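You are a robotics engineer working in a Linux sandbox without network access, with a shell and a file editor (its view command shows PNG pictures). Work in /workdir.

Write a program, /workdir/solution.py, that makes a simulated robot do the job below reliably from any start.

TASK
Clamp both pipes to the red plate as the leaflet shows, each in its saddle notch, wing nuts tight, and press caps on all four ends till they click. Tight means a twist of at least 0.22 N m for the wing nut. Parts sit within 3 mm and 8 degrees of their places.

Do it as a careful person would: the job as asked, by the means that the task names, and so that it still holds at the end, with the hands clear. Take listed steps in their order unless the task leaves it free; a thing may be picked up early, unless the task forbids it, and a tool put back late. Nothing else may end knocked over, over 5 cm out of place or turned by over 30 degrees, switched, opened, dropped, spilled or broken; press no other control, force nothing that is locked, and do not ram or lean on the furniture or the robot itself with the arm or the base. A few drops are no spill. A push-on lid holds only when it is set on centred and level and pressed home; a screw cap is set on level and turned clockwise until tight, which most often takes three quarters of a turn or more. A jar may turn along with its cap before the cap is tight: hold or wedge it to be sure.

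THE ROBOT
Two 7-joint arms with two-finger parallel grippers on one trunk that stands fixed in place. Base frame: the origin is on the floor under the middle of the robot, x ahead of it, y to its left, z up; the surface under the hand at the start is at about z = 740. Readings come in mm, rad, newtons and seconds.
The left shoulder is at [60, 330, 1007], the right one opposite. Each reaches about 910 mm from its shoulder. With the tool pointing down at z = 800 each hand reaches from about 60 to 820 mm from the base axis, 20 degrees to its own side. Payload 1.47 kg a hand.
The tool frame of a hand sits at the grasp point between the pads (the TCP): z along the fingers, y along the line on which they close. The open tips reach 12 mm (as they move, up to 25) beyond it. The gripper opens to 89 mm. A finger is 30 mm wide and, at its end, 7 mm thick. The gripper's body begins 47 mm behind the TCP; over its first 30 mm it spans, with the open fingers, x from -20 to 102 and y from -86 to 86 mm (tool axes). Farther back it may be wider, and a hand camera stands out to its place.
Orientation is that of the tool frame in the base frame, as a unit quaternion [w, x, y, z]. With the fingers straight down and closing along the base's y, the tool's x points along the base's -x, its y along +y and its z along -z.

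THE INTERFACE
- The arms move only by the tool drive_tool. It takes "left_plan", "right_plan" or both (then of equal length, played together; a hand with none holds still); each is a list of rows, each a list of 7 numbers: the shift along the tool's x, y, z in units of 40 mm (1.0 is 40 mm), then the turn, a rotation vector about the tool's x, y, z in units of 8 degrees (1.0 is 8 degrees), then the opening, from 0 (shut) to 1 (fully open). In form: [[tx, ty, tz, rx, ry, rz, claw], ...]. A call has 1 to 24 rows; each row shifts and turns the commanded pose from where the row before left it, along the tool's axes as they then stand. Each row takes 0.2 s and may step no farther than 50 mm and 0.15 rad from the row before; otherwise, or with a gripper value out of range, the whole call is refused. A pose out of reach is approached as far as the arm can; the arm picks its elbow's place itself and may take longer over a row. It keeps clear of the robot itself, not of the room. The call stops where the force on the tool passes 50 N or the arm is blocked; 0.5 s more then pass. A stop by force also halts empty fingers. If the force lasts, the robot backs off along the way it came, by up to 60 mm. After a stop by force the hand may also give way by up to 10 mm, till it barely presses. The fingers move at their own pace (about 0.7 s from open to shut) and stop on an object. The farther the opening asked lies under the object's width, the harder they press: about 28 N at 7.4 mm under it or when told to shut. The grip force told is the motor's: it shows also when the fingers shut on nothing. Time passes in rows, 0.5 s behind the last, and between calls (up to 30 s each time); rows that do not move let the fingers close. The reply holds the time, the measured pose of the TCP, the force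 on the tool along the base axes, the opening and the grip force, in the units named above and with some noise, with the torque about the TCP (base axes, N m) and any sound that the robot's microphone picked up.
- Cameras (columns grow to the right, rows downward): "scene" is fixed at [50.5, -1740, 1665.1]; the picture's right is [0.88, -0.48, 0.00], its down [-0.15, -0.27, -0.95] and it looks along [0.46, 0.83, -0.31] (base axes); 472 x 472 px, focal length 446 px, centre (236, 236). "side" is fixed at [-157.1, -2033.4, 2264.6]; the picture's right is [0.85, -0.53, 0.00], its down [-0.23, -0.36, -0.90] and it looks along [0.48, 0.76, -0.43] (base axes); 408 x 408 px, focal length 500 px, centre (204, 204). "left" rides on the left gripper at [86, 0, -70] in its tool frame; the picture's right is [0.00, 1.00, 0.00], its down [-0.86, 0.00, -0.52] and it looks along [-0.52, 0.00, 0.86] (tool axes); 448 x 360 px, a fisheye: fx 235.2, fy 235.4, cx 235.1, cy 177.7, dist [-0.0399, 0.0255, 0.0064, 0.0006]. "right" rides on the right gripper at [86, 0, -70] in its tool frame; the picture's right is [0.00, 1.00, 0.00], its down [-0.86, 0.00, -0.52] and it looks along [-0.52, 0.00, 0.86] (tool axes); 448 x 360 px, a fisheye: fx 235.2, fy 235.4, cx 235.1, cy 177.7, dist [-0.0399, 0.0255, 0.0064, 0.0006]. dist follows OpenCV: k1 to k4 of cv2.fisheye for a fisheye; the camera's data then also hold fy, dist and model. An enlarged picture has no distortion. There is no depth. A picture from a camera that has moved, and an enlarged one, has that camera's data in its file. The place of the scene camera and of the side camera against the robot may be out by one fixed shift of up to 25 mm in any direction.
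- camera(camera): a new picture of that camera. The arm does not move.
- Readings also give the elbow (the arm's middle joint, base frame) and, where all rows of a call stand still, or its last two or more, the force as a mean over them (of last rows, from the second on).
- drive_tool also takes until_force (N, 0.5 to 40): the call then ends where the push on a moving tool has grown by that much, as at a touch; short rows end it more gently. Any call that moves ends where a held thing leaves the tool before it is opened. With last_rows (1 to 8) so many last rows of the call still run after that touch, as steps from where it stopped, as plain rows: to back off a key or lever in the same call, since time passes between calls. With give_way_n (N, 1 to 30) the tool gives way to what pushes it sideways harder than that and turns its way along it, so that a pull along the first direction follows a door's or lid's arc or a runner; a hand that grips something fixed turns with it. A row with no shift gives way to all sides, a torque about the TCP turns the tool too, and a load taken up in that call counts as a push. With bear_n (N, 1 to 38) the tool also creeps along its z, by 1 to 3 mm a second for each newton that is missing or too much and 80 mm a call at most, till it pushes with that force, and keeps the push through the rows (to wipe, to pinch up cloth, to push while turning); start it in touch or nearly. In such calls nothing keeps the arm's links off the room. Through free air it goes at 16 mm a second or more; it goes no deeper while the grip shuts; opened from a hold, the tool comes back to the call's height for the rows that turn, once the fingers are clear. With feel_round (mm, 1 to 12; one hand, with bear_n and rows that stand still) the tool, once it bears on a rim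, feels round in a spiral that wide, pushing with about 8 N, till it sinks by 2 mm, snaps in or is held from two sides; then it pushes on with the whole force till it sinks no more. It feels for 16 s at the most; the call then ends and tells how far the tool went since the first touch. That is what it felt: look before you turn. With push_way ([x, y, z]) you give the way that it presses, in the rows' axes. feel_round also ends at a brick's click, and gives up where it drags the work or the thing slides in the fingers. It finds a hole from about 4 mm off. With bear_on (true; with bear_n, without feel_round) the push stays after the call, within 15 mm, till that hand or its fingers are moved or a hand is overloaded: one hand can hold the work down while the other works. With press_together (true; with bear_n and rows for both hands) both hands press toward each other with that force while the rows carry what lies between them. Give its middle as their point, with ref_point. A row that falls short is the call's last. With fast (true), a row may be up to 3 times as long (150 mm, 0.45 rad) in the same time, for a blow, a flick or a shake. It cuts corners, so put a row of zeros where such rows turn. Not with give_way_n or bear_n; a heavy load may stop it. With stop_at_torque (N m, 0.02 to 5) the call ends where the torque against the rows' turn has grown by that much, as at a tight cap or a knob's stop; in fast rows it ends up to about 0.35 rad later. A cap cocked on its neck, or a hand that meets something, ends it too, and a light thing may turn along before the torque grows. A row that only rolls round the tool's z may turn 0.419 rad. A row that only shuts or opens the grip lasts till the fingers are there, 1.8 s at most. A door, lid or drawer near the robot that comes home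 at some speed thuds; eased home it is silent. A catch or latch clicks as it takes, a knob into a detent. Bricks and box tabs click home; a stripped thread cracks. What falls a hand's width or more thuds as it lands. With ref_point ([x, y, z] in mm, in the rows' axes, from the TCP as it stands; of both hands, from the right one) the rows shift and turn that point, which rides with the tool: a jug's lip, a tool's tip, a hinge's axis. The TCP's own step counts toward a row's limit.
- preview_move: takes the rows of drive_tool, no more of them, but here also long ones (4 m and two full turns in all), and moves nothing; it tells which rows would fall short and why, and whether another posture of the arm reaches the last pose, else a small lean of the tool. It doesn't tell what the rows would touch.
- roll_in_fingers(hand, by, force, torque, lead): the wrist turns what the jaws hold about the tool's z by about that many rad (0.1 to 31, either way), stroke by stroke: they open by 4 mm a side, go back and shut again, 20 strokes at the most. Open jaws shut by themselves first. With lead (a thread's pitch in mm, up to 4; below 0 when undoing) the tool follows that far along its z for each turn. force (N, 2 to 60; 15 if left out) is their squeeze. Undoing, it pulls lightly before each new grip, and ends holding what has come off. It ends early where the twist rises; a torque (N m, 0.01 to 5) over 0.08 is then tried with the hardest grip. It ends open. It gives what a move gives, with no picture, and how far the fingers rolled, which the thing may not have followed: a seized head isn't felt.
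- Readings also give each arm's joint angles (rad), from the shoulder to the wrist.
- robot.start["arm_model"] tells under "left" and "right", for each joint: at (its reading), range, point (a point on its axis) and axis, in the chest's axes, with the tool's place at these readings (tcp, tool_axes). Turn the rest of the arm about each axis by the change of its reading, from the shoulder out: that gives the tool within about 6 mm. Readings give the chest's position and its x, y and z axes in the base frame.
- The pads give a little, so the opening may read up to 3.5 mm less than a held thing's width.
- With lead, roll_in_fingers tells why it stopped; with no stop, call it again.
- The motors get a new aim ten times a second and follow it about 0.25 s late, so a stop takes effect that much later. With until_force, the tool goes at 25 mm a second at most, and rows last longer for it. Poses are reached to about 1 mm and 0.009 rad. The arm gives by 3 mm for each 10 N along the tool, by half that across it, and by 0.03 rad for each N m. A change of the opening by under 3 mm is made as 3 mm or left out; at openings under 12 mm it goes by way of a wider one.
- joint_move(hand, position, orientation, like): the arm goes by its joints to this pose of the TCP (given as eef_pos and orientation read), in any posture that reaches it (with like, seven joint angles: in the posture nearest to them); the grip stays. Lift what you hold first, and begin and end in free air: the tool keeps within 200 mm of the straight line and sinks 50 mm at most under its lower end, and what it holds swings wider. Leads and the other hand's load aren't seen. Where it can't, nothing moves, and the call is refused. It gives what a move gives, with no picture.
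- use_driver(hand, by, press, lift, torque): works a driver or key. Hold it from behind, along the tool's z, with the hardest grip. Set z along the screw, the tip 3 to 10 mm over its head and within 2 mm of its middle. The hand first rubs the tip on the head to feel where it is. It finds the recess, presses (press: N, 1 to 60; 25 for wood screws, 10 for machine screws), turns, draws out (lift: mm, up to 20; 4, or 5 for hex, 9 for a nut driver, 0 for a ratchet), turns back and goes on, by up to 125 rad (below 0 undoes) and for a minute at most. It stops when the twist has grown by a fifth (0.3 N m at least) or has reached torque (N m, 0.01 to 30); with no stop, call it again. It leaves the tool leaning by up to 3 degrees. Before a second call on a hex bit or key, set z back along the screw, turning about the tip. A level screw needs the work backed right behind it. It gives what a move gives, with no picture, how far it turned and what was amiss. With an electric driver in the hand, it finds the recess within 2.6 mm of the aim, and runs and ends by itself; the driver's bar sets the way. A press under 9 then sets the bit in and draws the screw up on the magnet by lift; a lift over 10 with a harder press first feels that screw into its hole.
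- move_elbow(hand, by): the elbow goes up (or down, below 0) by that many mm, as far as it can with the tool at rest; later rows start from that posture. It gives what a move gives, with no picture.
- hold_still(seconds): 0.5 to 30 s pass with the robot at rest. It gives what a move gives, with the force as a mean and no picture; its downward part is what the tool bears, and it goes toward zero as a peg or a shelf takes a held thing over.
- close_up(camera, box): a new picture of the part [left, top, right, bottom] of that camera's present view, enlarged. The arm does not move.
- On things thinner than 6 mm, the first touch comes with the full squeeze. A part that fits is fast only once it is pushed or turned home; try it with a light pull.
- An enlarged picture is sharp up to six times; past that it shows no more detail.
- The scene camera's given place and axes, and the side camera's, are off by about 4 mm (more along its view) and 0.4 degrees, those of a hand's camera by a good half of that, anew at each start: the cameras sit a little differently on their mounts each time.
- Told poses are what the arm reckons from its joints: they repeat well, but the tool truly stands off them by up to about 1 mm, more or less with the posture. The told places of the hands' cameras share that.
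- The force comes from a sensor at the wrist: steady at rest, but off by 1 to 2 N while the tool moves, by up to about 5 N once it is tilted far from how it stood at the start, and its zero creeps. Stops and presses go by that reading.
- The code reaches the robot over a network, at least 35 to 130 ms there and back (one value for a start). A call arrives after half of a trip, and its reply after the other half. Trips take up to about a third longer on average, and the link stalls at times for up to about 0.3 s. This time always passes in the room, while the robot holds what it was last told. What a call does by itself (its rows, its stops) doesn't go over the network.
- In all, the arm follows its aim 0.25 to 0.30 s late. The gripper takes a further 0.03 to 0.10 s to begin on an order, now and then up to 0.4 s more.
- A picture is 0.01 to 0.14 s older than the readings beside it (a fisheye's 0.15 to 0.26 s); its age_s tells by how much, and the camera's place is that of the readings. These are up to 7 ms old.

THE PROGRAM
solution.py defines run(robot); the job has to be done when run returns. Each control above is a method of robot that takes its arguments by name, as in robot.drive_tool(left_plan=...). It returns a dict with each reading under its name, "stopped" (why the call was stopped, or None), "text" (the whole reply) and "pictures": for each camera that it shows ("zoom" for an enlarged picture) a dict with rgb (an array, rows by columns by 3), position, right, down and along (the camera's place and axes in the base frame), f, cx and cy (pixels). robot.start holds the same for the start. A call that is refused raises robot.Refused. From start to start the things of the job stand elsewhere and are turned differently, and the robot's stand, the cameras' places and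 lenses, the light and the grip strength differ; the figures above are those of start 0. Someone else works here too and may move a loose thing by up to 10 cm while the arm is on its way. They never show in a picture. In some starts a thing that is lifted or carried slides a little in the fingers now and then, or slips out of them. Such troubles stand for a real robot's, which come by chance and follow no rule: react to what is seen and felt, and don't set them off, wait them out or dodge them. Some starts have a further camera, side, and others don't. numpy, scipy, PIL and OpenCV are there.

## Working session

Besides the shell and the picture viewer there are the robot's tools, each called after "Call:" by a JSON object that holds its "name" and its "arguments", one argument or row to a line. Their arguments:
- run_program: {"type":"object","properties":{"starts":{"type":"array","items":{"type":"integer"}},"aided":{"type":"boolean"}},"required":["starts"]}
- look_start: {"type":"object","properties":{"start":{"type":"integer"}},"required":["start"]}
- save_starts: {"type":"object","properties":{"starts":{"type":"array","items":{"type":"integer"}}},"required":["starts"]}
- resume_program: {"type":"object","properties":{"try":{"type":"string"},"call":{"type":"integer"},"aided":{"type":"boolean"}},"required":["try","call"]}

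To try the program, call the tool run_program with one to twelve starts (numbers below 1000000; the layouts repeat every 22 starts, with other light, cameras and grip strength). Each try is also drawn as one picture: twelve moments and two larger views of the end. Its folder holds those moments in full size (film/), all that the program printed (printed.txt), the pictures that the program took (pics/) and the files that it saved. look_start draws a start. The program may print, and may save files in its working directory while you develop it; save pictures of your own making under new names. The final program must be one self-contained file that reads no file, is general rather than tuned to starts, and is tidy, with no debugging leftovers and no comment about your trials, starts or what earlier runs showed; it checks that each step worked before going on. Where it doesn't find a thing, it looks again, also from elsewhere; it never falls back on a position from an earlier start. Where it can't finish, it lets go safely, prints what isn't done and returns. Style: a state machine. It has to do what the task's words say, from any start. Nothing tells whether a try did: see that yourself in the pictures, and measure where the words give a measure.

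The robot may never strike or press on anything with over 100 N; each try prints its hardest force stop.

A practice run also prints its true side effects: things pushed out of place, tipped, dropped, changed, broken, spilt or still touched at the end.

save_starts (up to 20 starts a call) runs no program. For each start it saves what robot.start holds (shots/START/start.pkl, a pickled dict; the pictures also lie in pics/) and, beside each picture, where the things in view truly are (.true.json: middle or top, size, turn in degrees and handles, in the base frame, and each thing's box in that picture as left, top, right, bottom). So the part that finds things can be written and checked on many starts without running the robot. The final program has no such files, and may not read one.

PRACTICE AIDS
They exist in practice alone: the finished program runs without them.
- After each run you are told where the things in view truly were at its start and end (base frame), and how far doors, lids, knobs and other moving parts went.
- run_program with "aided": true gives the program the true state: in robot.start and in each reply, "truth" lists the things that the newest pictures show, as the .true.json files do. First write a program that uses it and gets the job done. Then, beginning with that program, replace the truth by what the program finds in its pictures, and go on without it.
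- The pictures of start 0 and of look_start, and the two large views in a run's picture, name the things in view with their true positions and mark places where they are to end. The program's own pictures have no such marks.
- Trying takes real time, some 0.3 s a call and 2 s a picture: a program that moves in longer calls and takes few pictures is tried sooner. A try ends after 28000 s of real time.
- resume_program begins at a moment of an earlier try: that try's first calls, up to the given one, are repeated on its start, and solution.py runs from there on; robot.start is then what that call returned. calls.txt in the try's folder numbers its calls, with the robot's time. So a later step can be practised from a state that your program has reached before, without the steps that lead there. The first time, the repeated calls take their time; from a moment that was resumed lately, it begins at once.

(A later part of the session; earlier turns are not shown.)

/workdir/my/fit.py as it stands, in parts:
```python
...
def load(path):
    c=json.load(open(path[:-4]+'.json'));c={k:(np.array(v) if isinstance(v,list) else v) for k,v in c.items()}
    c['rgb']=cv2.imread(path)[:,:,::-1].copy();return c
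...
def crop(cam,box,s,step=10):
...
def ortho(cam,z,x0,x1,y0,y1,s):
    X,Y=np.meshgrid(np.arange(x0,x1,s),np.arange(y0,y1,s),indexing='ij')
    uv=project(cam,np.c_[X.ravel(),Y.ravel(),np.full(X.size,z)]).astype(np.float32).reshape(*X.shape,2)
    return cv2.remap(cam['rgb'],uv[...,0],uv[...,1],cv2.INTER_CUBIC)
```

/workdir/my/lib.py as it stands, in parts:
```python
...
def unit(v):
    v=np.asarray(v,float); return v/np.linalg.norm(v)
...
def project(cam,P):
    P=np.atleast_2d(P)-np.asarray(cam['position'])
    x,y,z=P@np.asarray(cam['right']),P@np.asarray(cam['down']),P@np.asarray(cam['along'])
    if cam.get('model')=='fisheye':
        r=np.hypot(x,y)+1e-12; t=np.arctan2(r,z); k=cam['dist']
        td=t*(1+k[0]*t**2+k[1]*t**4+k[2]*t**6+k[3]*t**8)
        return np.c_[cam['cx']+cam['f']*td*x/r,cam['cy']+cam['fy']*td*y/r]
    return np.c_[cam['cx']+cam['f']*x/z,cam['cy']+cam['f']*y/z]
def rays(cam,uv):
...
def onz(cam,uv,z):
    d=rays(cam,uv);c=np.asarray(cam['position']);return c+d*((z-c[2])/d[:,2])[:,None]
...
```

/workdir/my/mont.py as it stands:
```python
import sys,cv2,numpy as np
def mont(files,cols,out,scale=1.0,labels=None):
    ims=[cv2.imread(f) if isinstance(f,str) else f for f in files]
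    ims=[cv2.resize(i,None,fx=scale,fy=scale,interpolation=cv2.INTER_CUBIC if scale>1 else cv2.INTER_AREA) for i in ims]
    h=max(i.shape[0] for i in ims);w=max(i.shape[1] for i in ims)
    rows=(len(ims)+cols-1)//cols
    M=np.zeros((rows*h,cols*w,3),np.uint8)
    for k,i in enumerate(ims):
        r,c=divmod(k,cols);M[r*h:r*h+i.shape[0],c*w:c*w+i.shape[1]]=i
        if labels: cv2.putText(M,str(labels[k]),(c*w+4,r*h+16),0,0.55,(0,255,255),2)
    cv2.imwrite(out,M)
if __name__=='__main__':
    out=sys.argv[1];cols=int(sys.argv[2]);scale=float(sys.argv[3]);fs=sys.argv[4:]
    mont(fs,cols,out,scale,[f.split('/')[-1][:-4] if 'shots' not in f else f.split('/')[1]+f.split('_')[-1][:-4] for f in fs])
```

View /workdir/my/a.png

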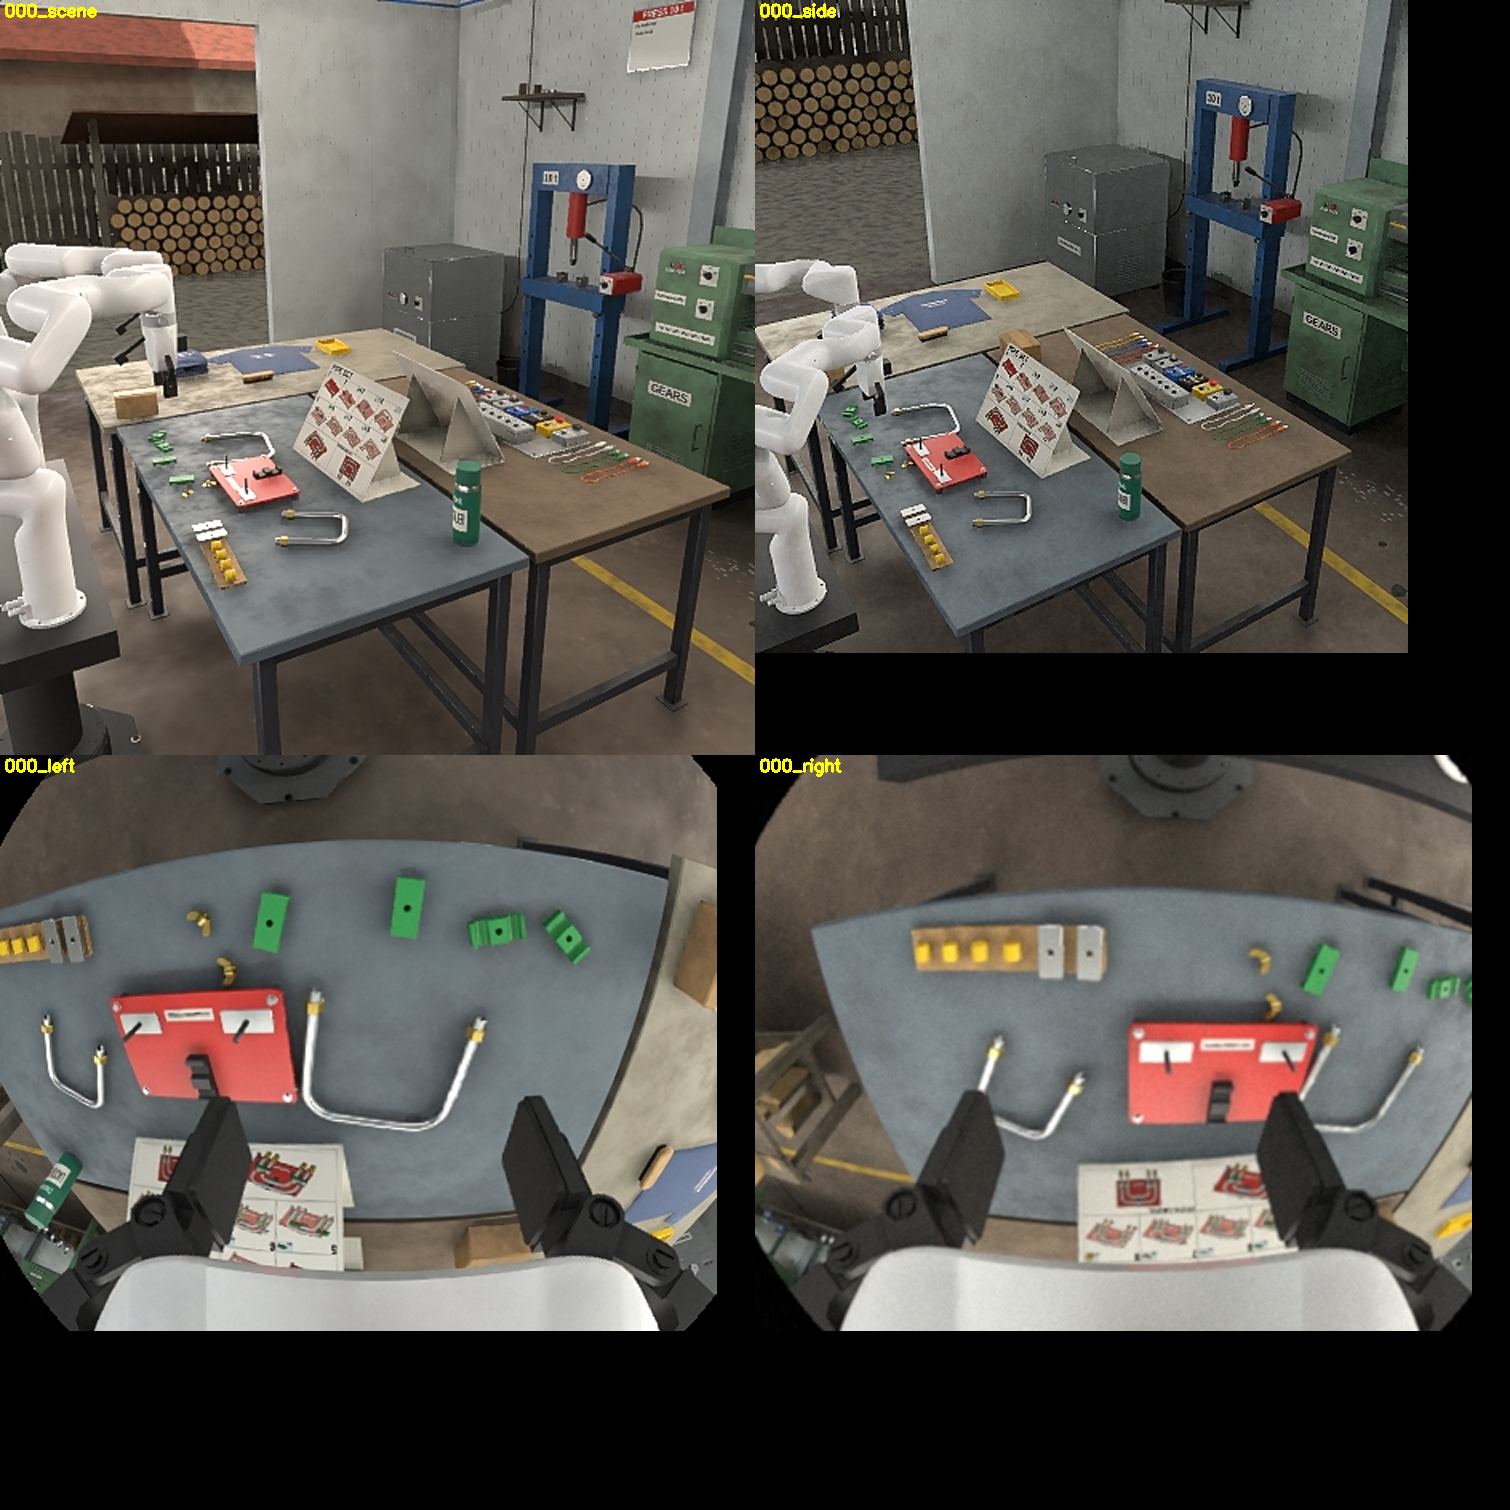

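```bash
cd /workdir; cat > my/lay.py <<'E'
from fit import *
ims=[]
for s in range(20):
    st=pickle.load(open(f'/workdir/shots/{s}/start.pkl','rb'))['pictures']
    X,Y=np.meshgrid(np.arange(850,250,-2.5),np.arange(680,-680,-2.5),indexing='ij')
    out=np.zeros(X.shape+(3,),np.uint8)
    for h,m in (('left',Y>0),('right',Y<=0)):
        cam=st[h];uv=project(cam,np.c_[X.ravel(),Y.ravel(),np.full(X.size,750)]).astype(np.float32).reshape(*X.shape,2)
        o=cv2.remap(cam['rgb'],uv[...,0],uv[...,1],cv2.INTER_CUBIC);out[m]=o[m]
    ims.append(out[:,:,::-1].copy())
mont(ims,3,'a.png',1.0,list(range(20)))
E
cd my; python3 lay.py; cd ..; python3 my/mont.py my/b.png 3 1.0 runs/004_start0/pics/00{4,5,6,7,8,9}_zoom.png
```

```text
(no output)
```

View /workdir/my/a.png

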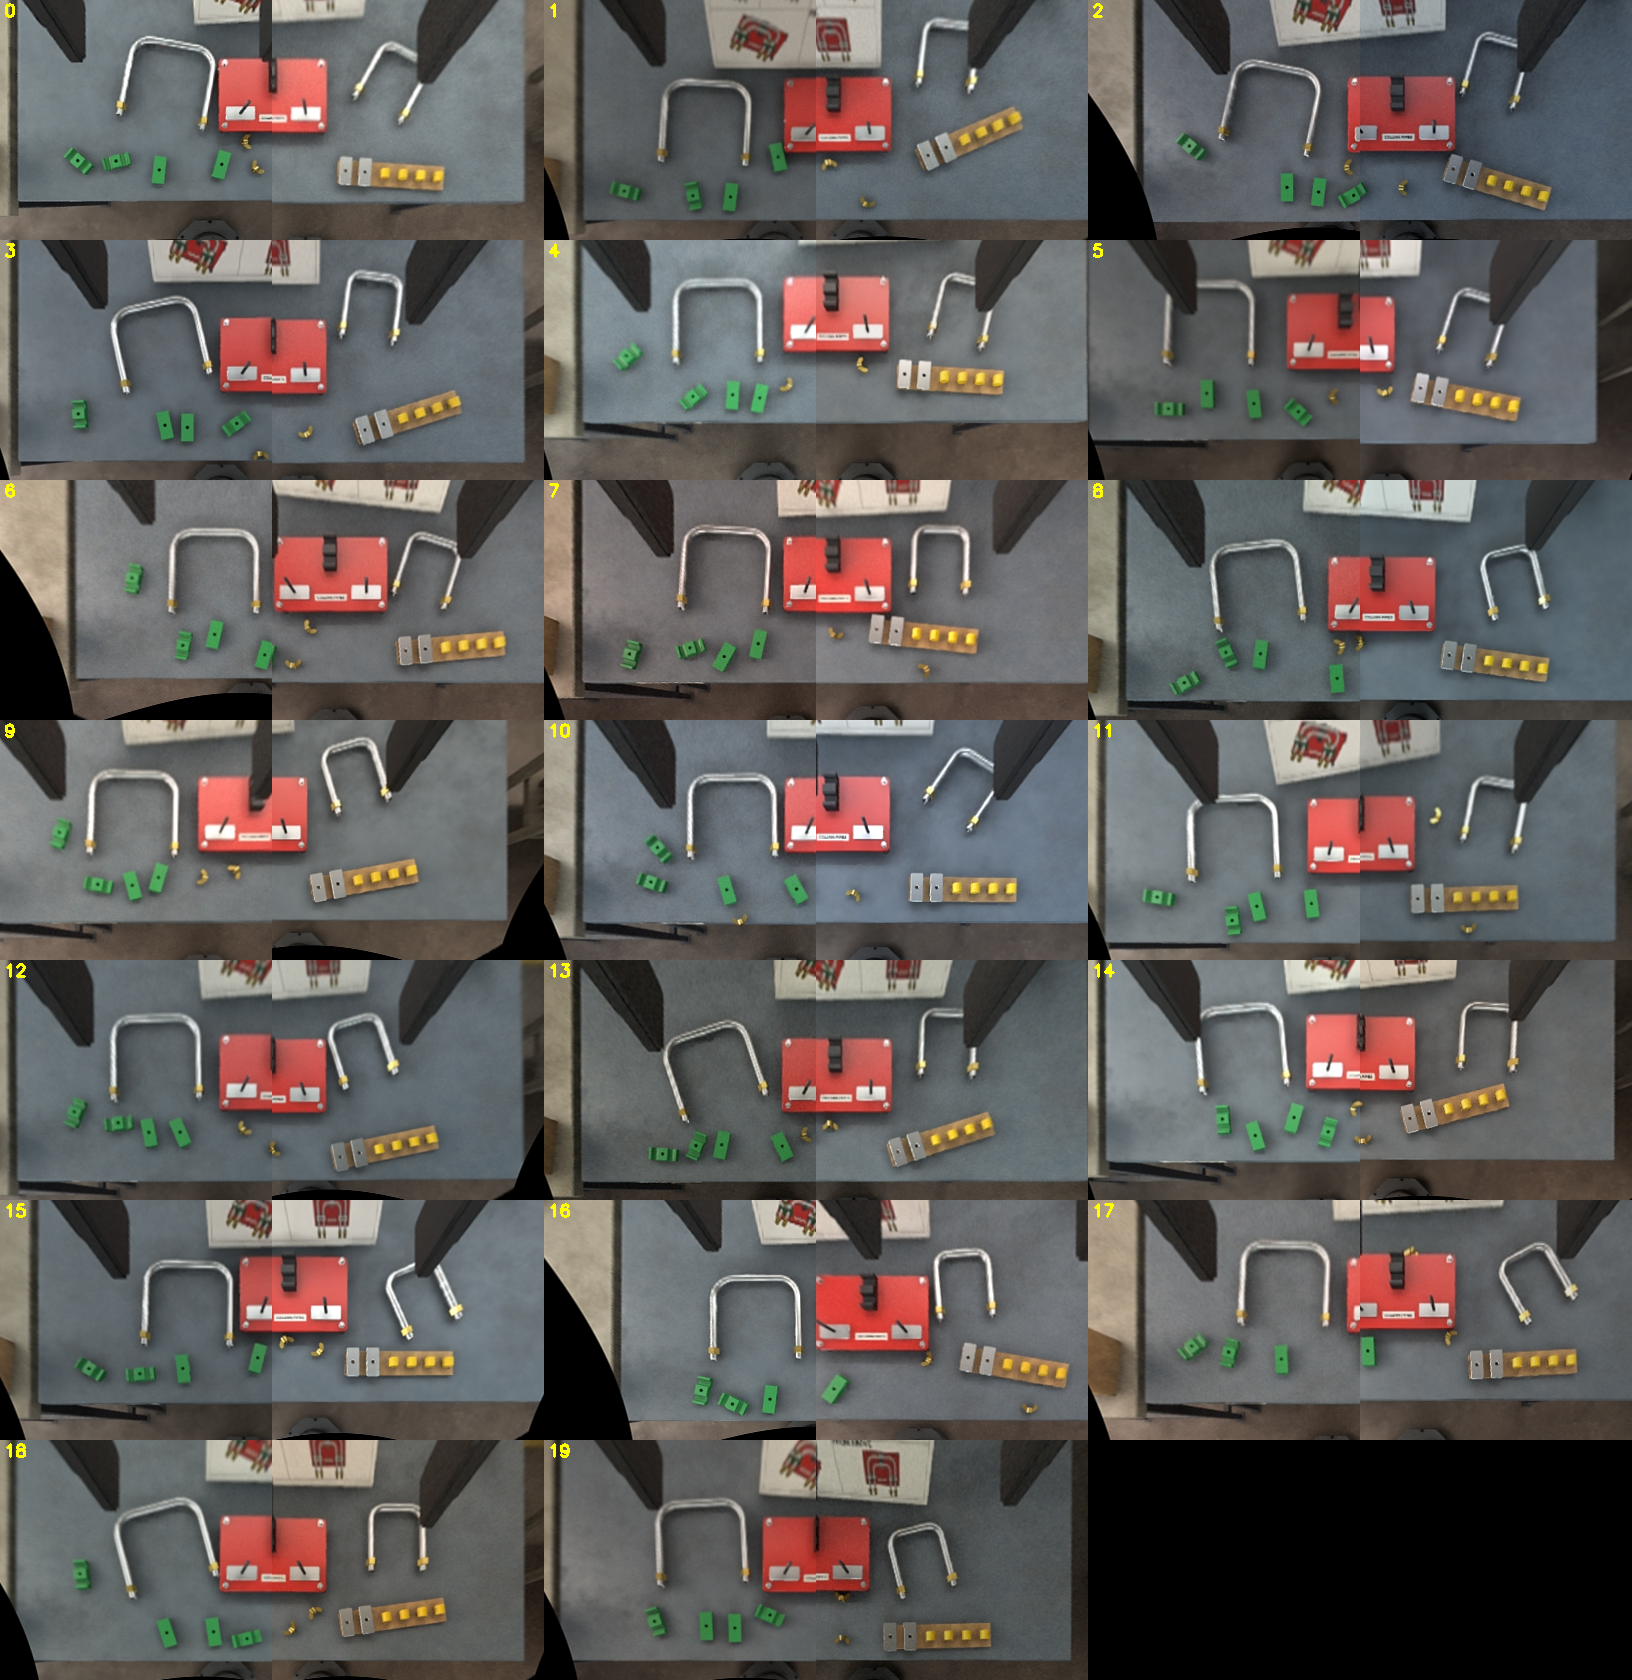

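View /workdir/my/b.png

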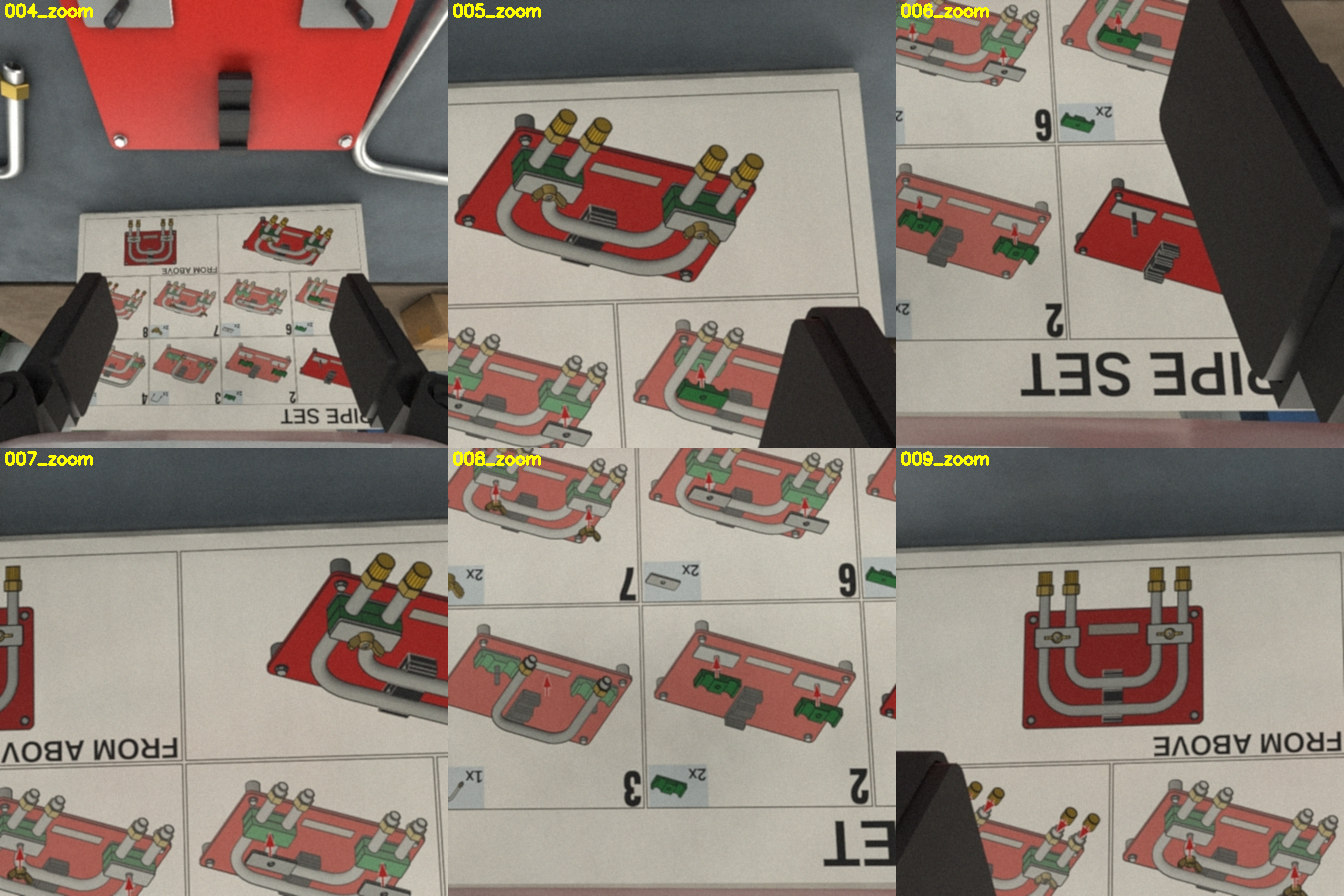

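```bash
cd /workdir; cat my/cal3.py | head -40; python3 my/mont.py my/a.png 5 0.72 $(for s in $(seq 0 19); do ls shots/$s/pics/*scene.png; done)
```

```text
from fit import *
from scipy.sparse import lil_matrix
S=[0,1,5];V=[];x0=[87.4,135,6,-47.2,85,16.5,35.3,2.6,-57,8.3,38.3,0,0];NG=13
for k,s in enumerate(S):
    v=pickle.load(open(f'/workdir/runs/008_start{s}/cal.pkl','rb'))
    for j,h in enumerate(('right','left')):
        c=[x[2] for x in v if x[0]=='fish' and x[1]==h][0]
        o=ortho(c,766,400,800,-250,250,1).astype(int);m=((o[...,0]-o[...,1]>60)&(o[...,0]>1.8*o[...,1])).astype(np.uint8)
        n,l,st,_=cv2.connectedComponentsWithStats(m);pts=np.argwhere(l==1+st[1:,4].argmax()).astype(np.float32)
        (cx,cy),(a,b),ang=cv2.minAreaRect(pts)
        if a>b: ang-=90;a,b=b,a
        print(s,h,cx+400,cy-250,a,b,ang)
        x0+=[cx+400,cy-250,766,D(ang),0,0,0,0,0,0]
        V+=[(2*k+j,x[2]) for x in v if x[0] in('plate','pad') and x[1]==h]
x=np.array(x0,float)
def model(g,p,cam):
    R=Rz(p[3]);c=R.T@(cam['position']-p[:3])
    P,N=rect(0,0,g[0],g[1],0,16);vis=((c-P)*N).sum(1)>0;P[vis,2]=-g[2];S=[np.ones(len(P))];Ps=[P];Ns=[N]
    for a in ((g[3],g[4],g[5],g[6],g[7]),(g[3],-g[4],g[5],g[6],g[7]),(g[8],0,g[9],g[10],0.1)):
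        P,N=rect(*a,8,0.3);Ps.append(P);Ns.append(N);S.append(-np.ones(len(P)))
    P=np.vstack(Ps)@R.T+p[:3];N=np.vstack(Ns)@R.T;return P,N,np.concatenate(S)
def get(x,i):
    k,cam=V[i];p=x[NG+10*k:NG+10*k+10];cam=adjust(dict(cam,cx=cam['cx']+x[11],cy=cam['cy']+x[12]),p[4:]);return cam,model(x,p,cam)
F=[feat(a[1],'red') for a in V]
for it,reach in enumerate((9,6,4,3)):
    obs=[]
    for i in range(len(V)):
        cam,(P,N,Sg)=get(x,i);uv,n=imnormal(cam,P,N,np.cross(N,[0,0,1]))
        d,g=search(F[i],uv,n*Sg[:,None],reach*max(1,cam['f']/500));ok=g>20;obs.append((uv+n*(Sg*d)[:,None],n,ok))
    def res(x,per=False):
        o=[]
        for i,(m,n,ok) in enumerate(obs):
            cam,(P,_,_)=get(x,i);o.append(((project(cam,P)-m)*n).sum(1)[ok]*min(1,400/cam['f']))
        return o if per else np.concatenate(o)
    sp=lil_matrix((sum(o[2].sum() for o in obs),len(x)));a=0
    for i,o in enumerate(obs):
        n=o[2].sum();sp[a:a+n,:NG]=1;k=V[i][0];sp[a:a+n,NG+10*k:NG+10*k+10]=1;a+=n
    from scipy.optimize._numdiff import approx_derivative,group_columns
    gr=group_columns(sp)
    r=least_squares(res,x,jac=lambda x:approx_derivative(res,x,method='2-point',abs_step=1e-5,sparsity=(sp,gr)).toarray(),loss='soft_l1',f_scale=0.4,x_scale='jac',max_nfev=12);x=r.x
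```

View /workdir/my/a.png

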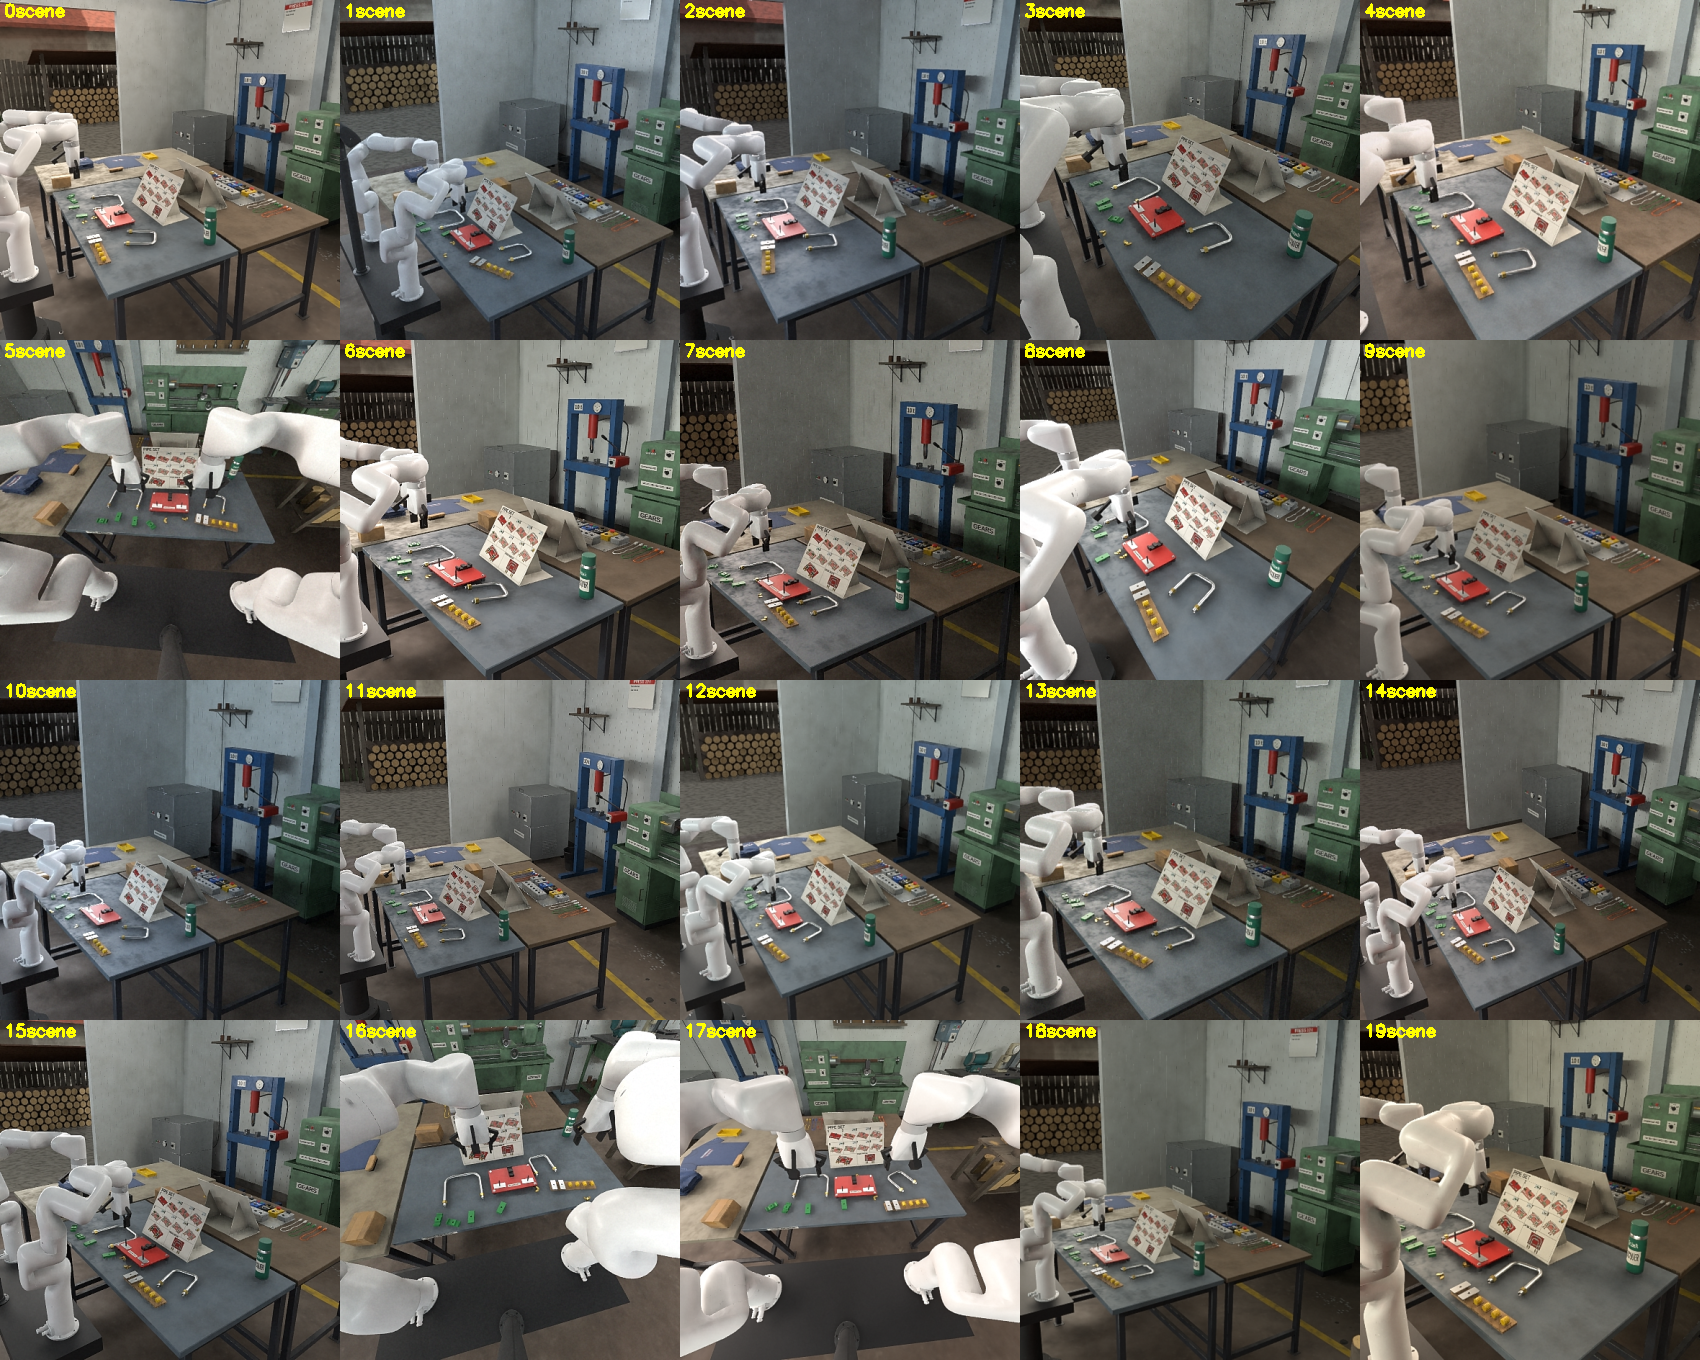

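```bash
cd /workdir/my; cat > col.py <<'E'
from fit import *
import colorsys
ims=[];H=[]
for s in range(20):
    st=pickle.load(open(f'/workdir/shots/{s}/start.pkl','rb'))['pictures']
    for h in ('right',):
        cam=st[h]
        o=ortho(cam,752,300,720,-560,200,1.5)
        f=cv2.GaussianBlur(o.astype(np.float32),(0,0),0.8)+4
        tab=np.median(f.reshape(-1,3),axis=0)
        print(s,h,tab.round(0),(tab/tab[1]).round(2), 'body',np.median(cam['rgb'][335:355,180:290].reshape(-1,3),axis=0))
        n=f/tab*np.array([.88,1,1.1])
        y=(n[...,1]-n[...,2])/n.max(2)
        hue=(n[...,0]-n[...,1])/np.maximum(n[...,0]-n[...,2],1e-3)
        if s%3==0:
            ims+=[o[:,:,::-1],cv2.applyColorMap(np.clip(y*255,0,255).astype(np.uint8),cv2.COLORMAP_TURBO),cv2.applyColorMap(np.clip(hue*255*(y>0.1),0,255).astype(np.uint8),cv2.COLORMAP_TURBO),cv2.applyColorMap(np.clip(n.min(2)/3*255,0,255).astype(np.uint8),cv2.COLORMAP_TURBO)]
mont([i.transpose(1,0,2).copy() for i in ims],4,'a.png',0.85)
E
python3 col.py
```

```text
0 right [121. 124. 122.] [0.97 1.   0.98] body [184. 183. 177.]
1 right [100. 107. 110.] [0.94 1.   1.03] body [162. 163. 163.]
2 right [80. 85. 92.] [0.94 1.   1.08] body [131. 137. 145.]
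3 right [104. 108. 112.] [0.96 1.   1.04] body [159. 159. 159.]
4 right [116. 115. 109.] [1.02 1.   0.95] body [187. 182. 173.]
5 right [105. 104. 106.] [1.01 1.   1.02] body [171. 170. 171.]
6 right [111. 106. 101.] [1.05 1.   0.96] body [187. 178. 171.]
7 right [119. 112. 108.] [1.07 1.   0.96] body [192.5 181.  174. ]
8 right [ 93. 101. 106.] [0.93 1.   1.05] body [156. 166. 171.]
9 right [114. 116. 114.] [0.99 1.   0.98] body [157. 154. 145.]
10 right [112. 119. 127.] [0.94 1.   1.07] body [156. 157. 165.]
11 right [ 95. 100. 102.] [0.95 1.   1.02] body [163. 166. 165.]
12 right [ 99. 104. 107.] [0.95 1.   1.03] body [148. 151. 149.]
13 right [103. 105. 103.] [0.99 1.   0.99] body [145. 148. 143.]
14 right [105. 101.  95.] [1.04 1.   0.94] body [165. 157. 147.]
15 right [112. 113. 113.] [0.99 1.   1.  ] body [148. 138. 133.]
16 right [110. 107. 108.] [1.03 1.   1.01] body [155. 146. 141.]
17 right [106.  99.  98.] [1.07 1.   0.99] body [170.5 159.  149. ]
18 right [98. 95. 90.] [1.03 1.   0.95] body [170. 160. 148.]
19 right [84. 84. 81.] [1.   1.   0.97] body [147. 147. 139.]
```

View /workdir/my/a.png

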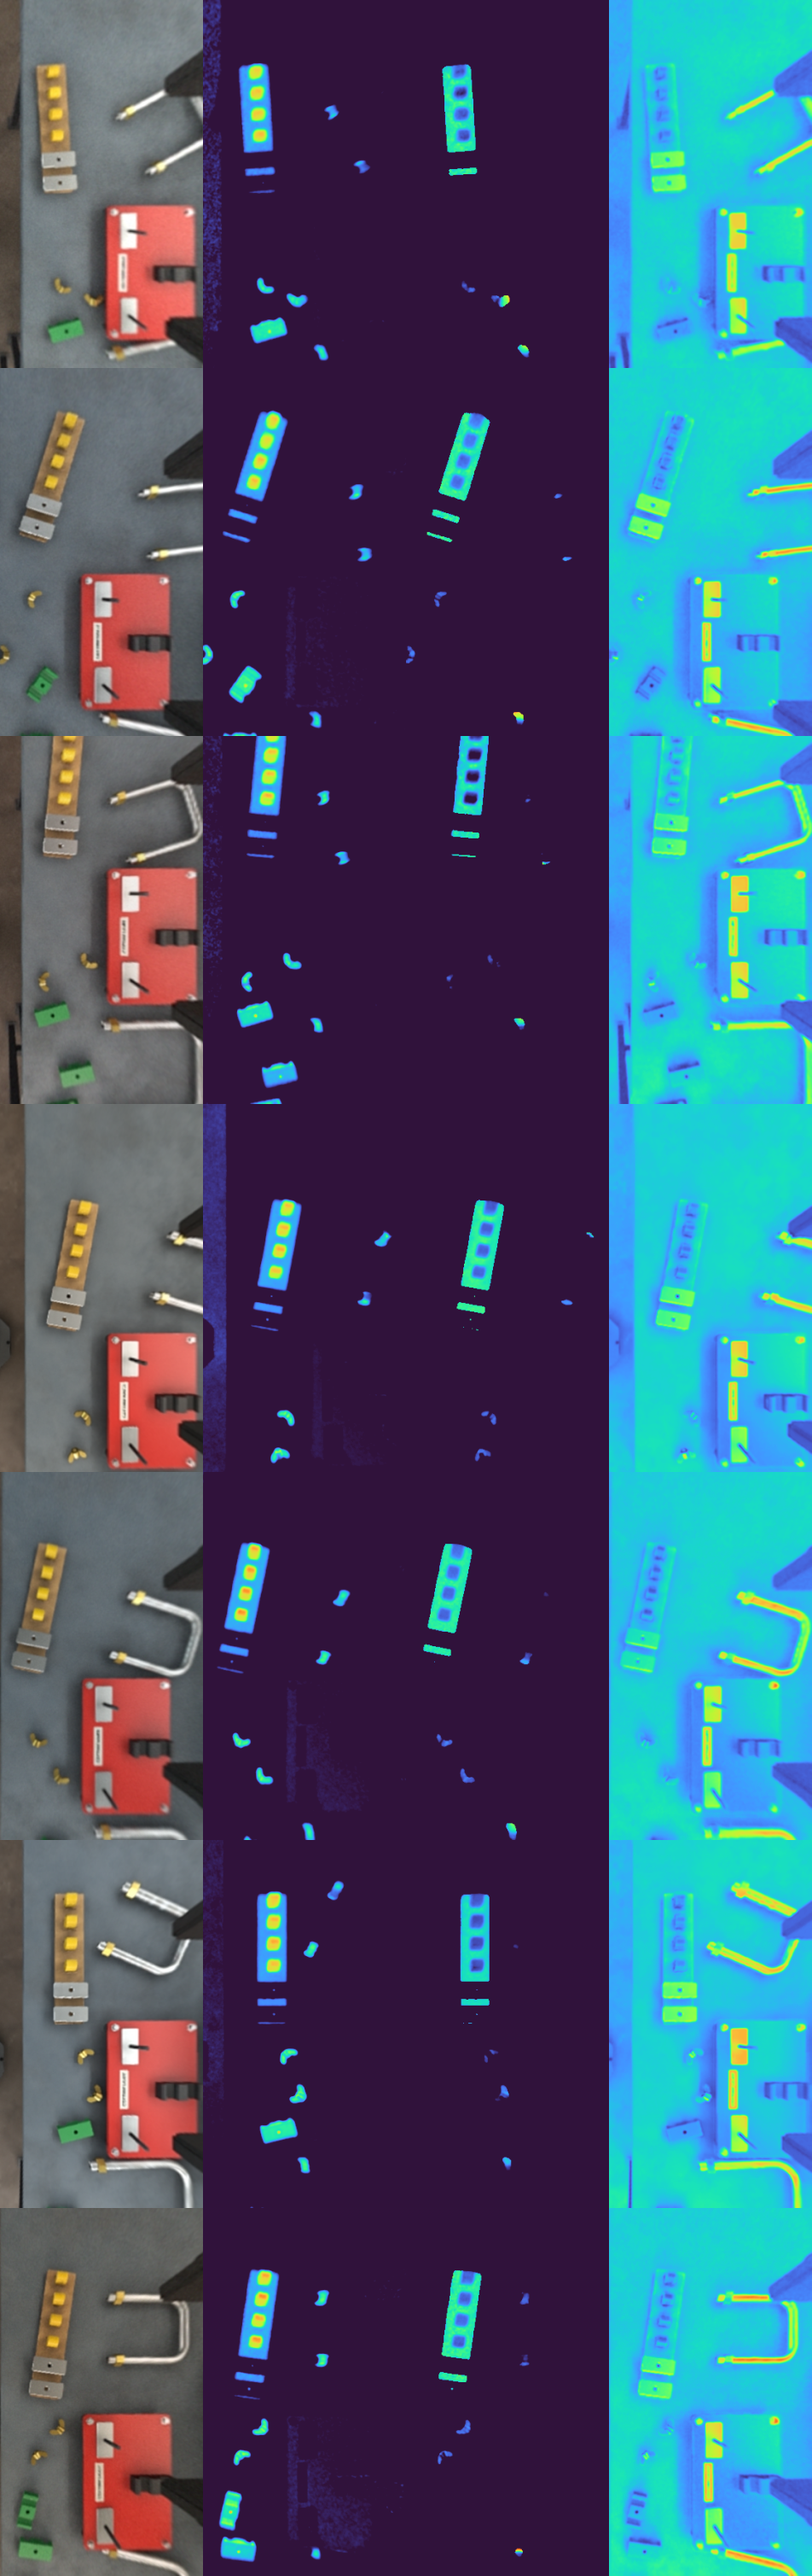

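```bash
cd /workdir/my; cat > t.py <<'E'
from fit import *
a=load('/workdir/start0/pics/000_scene.png');b=load('/workdir/start0/pics/000_left.png');c=load('/workdir/start0/pics/000_right.png')
mont([crop(a,(170,210,290,330),6),crop(load('/workdir/runs/004_start0/pics/003_right.png'),(100,120,380,360),3)],2,'a.png')
E
python3 t.py
```

```text
(no output)
```

View /workdir/my/a.png

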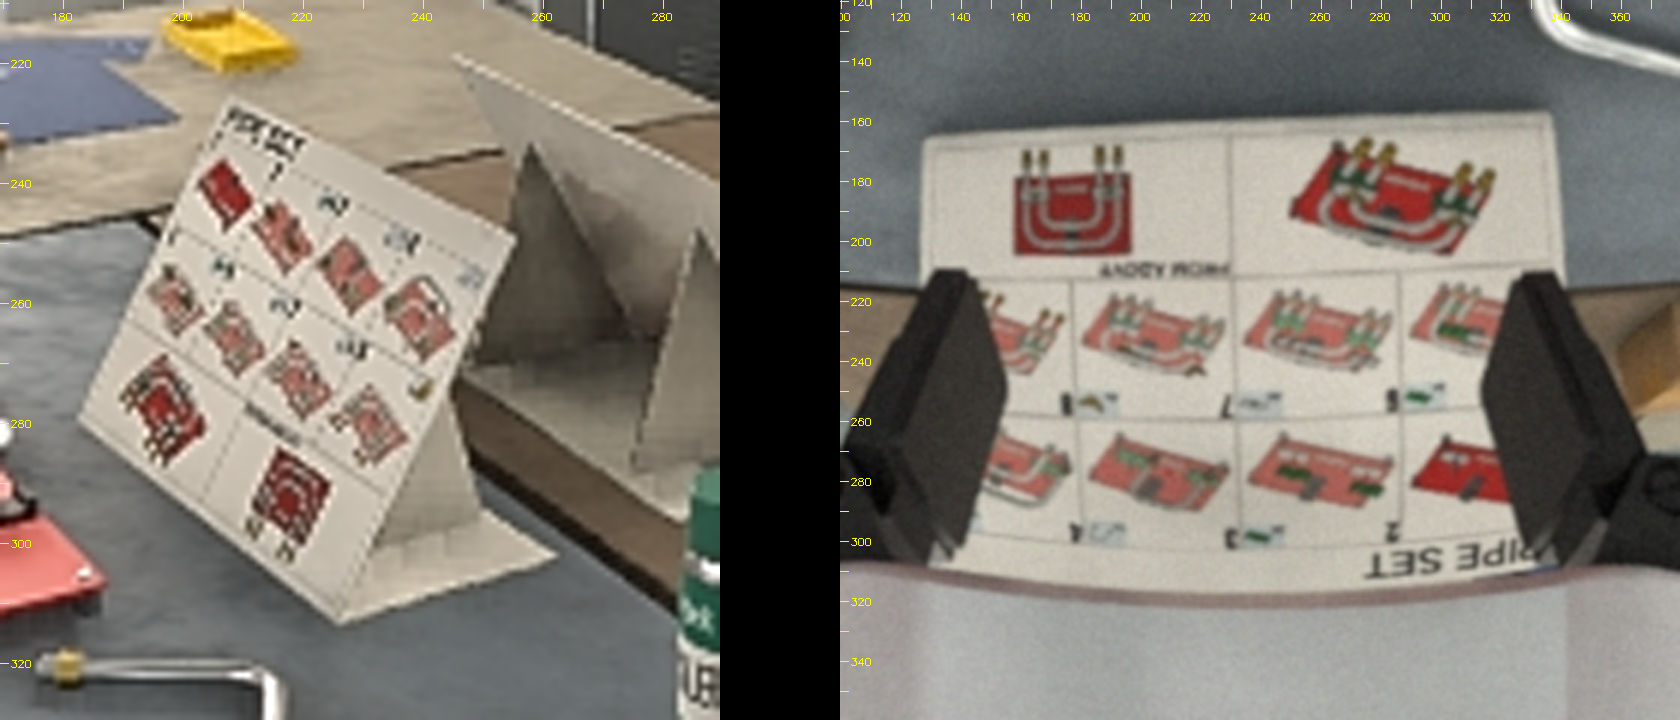

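```bash
cd /workdir/my; cat > t.py <<'E'
from fit import *
a=load('/workdir/start0/pics/000_scene.png');c=load('/workdir/runs/004_start0/pics/003_right.png')
print(onz(c,[(127,165),(337,156.5)],742))
B=onz(a,[(182.5,279),(226,313),(262,302)],742);print(B)
e=unit(B[0]-B[1])
for p,uv in((B[0],(207,226)),(B[1],(255.5,249))):
    d=rays(a,uv)[0];t=((p-a['position'])@e)/(d@e);print(a['position']+t*d-p)
E
python3 t.py
```

```text
[[ 822.19 -226.72  742.  ]
 [ 797.93  190.11  742.  ]]
[[ 836.01  259.41  742.  ]
 [ 860.22 -180.55  742.  ]
 [1055.8  -165.47  742.  ]]
[150.05   8.26 263.06]
[152.17   8.37 269.3 ]
```

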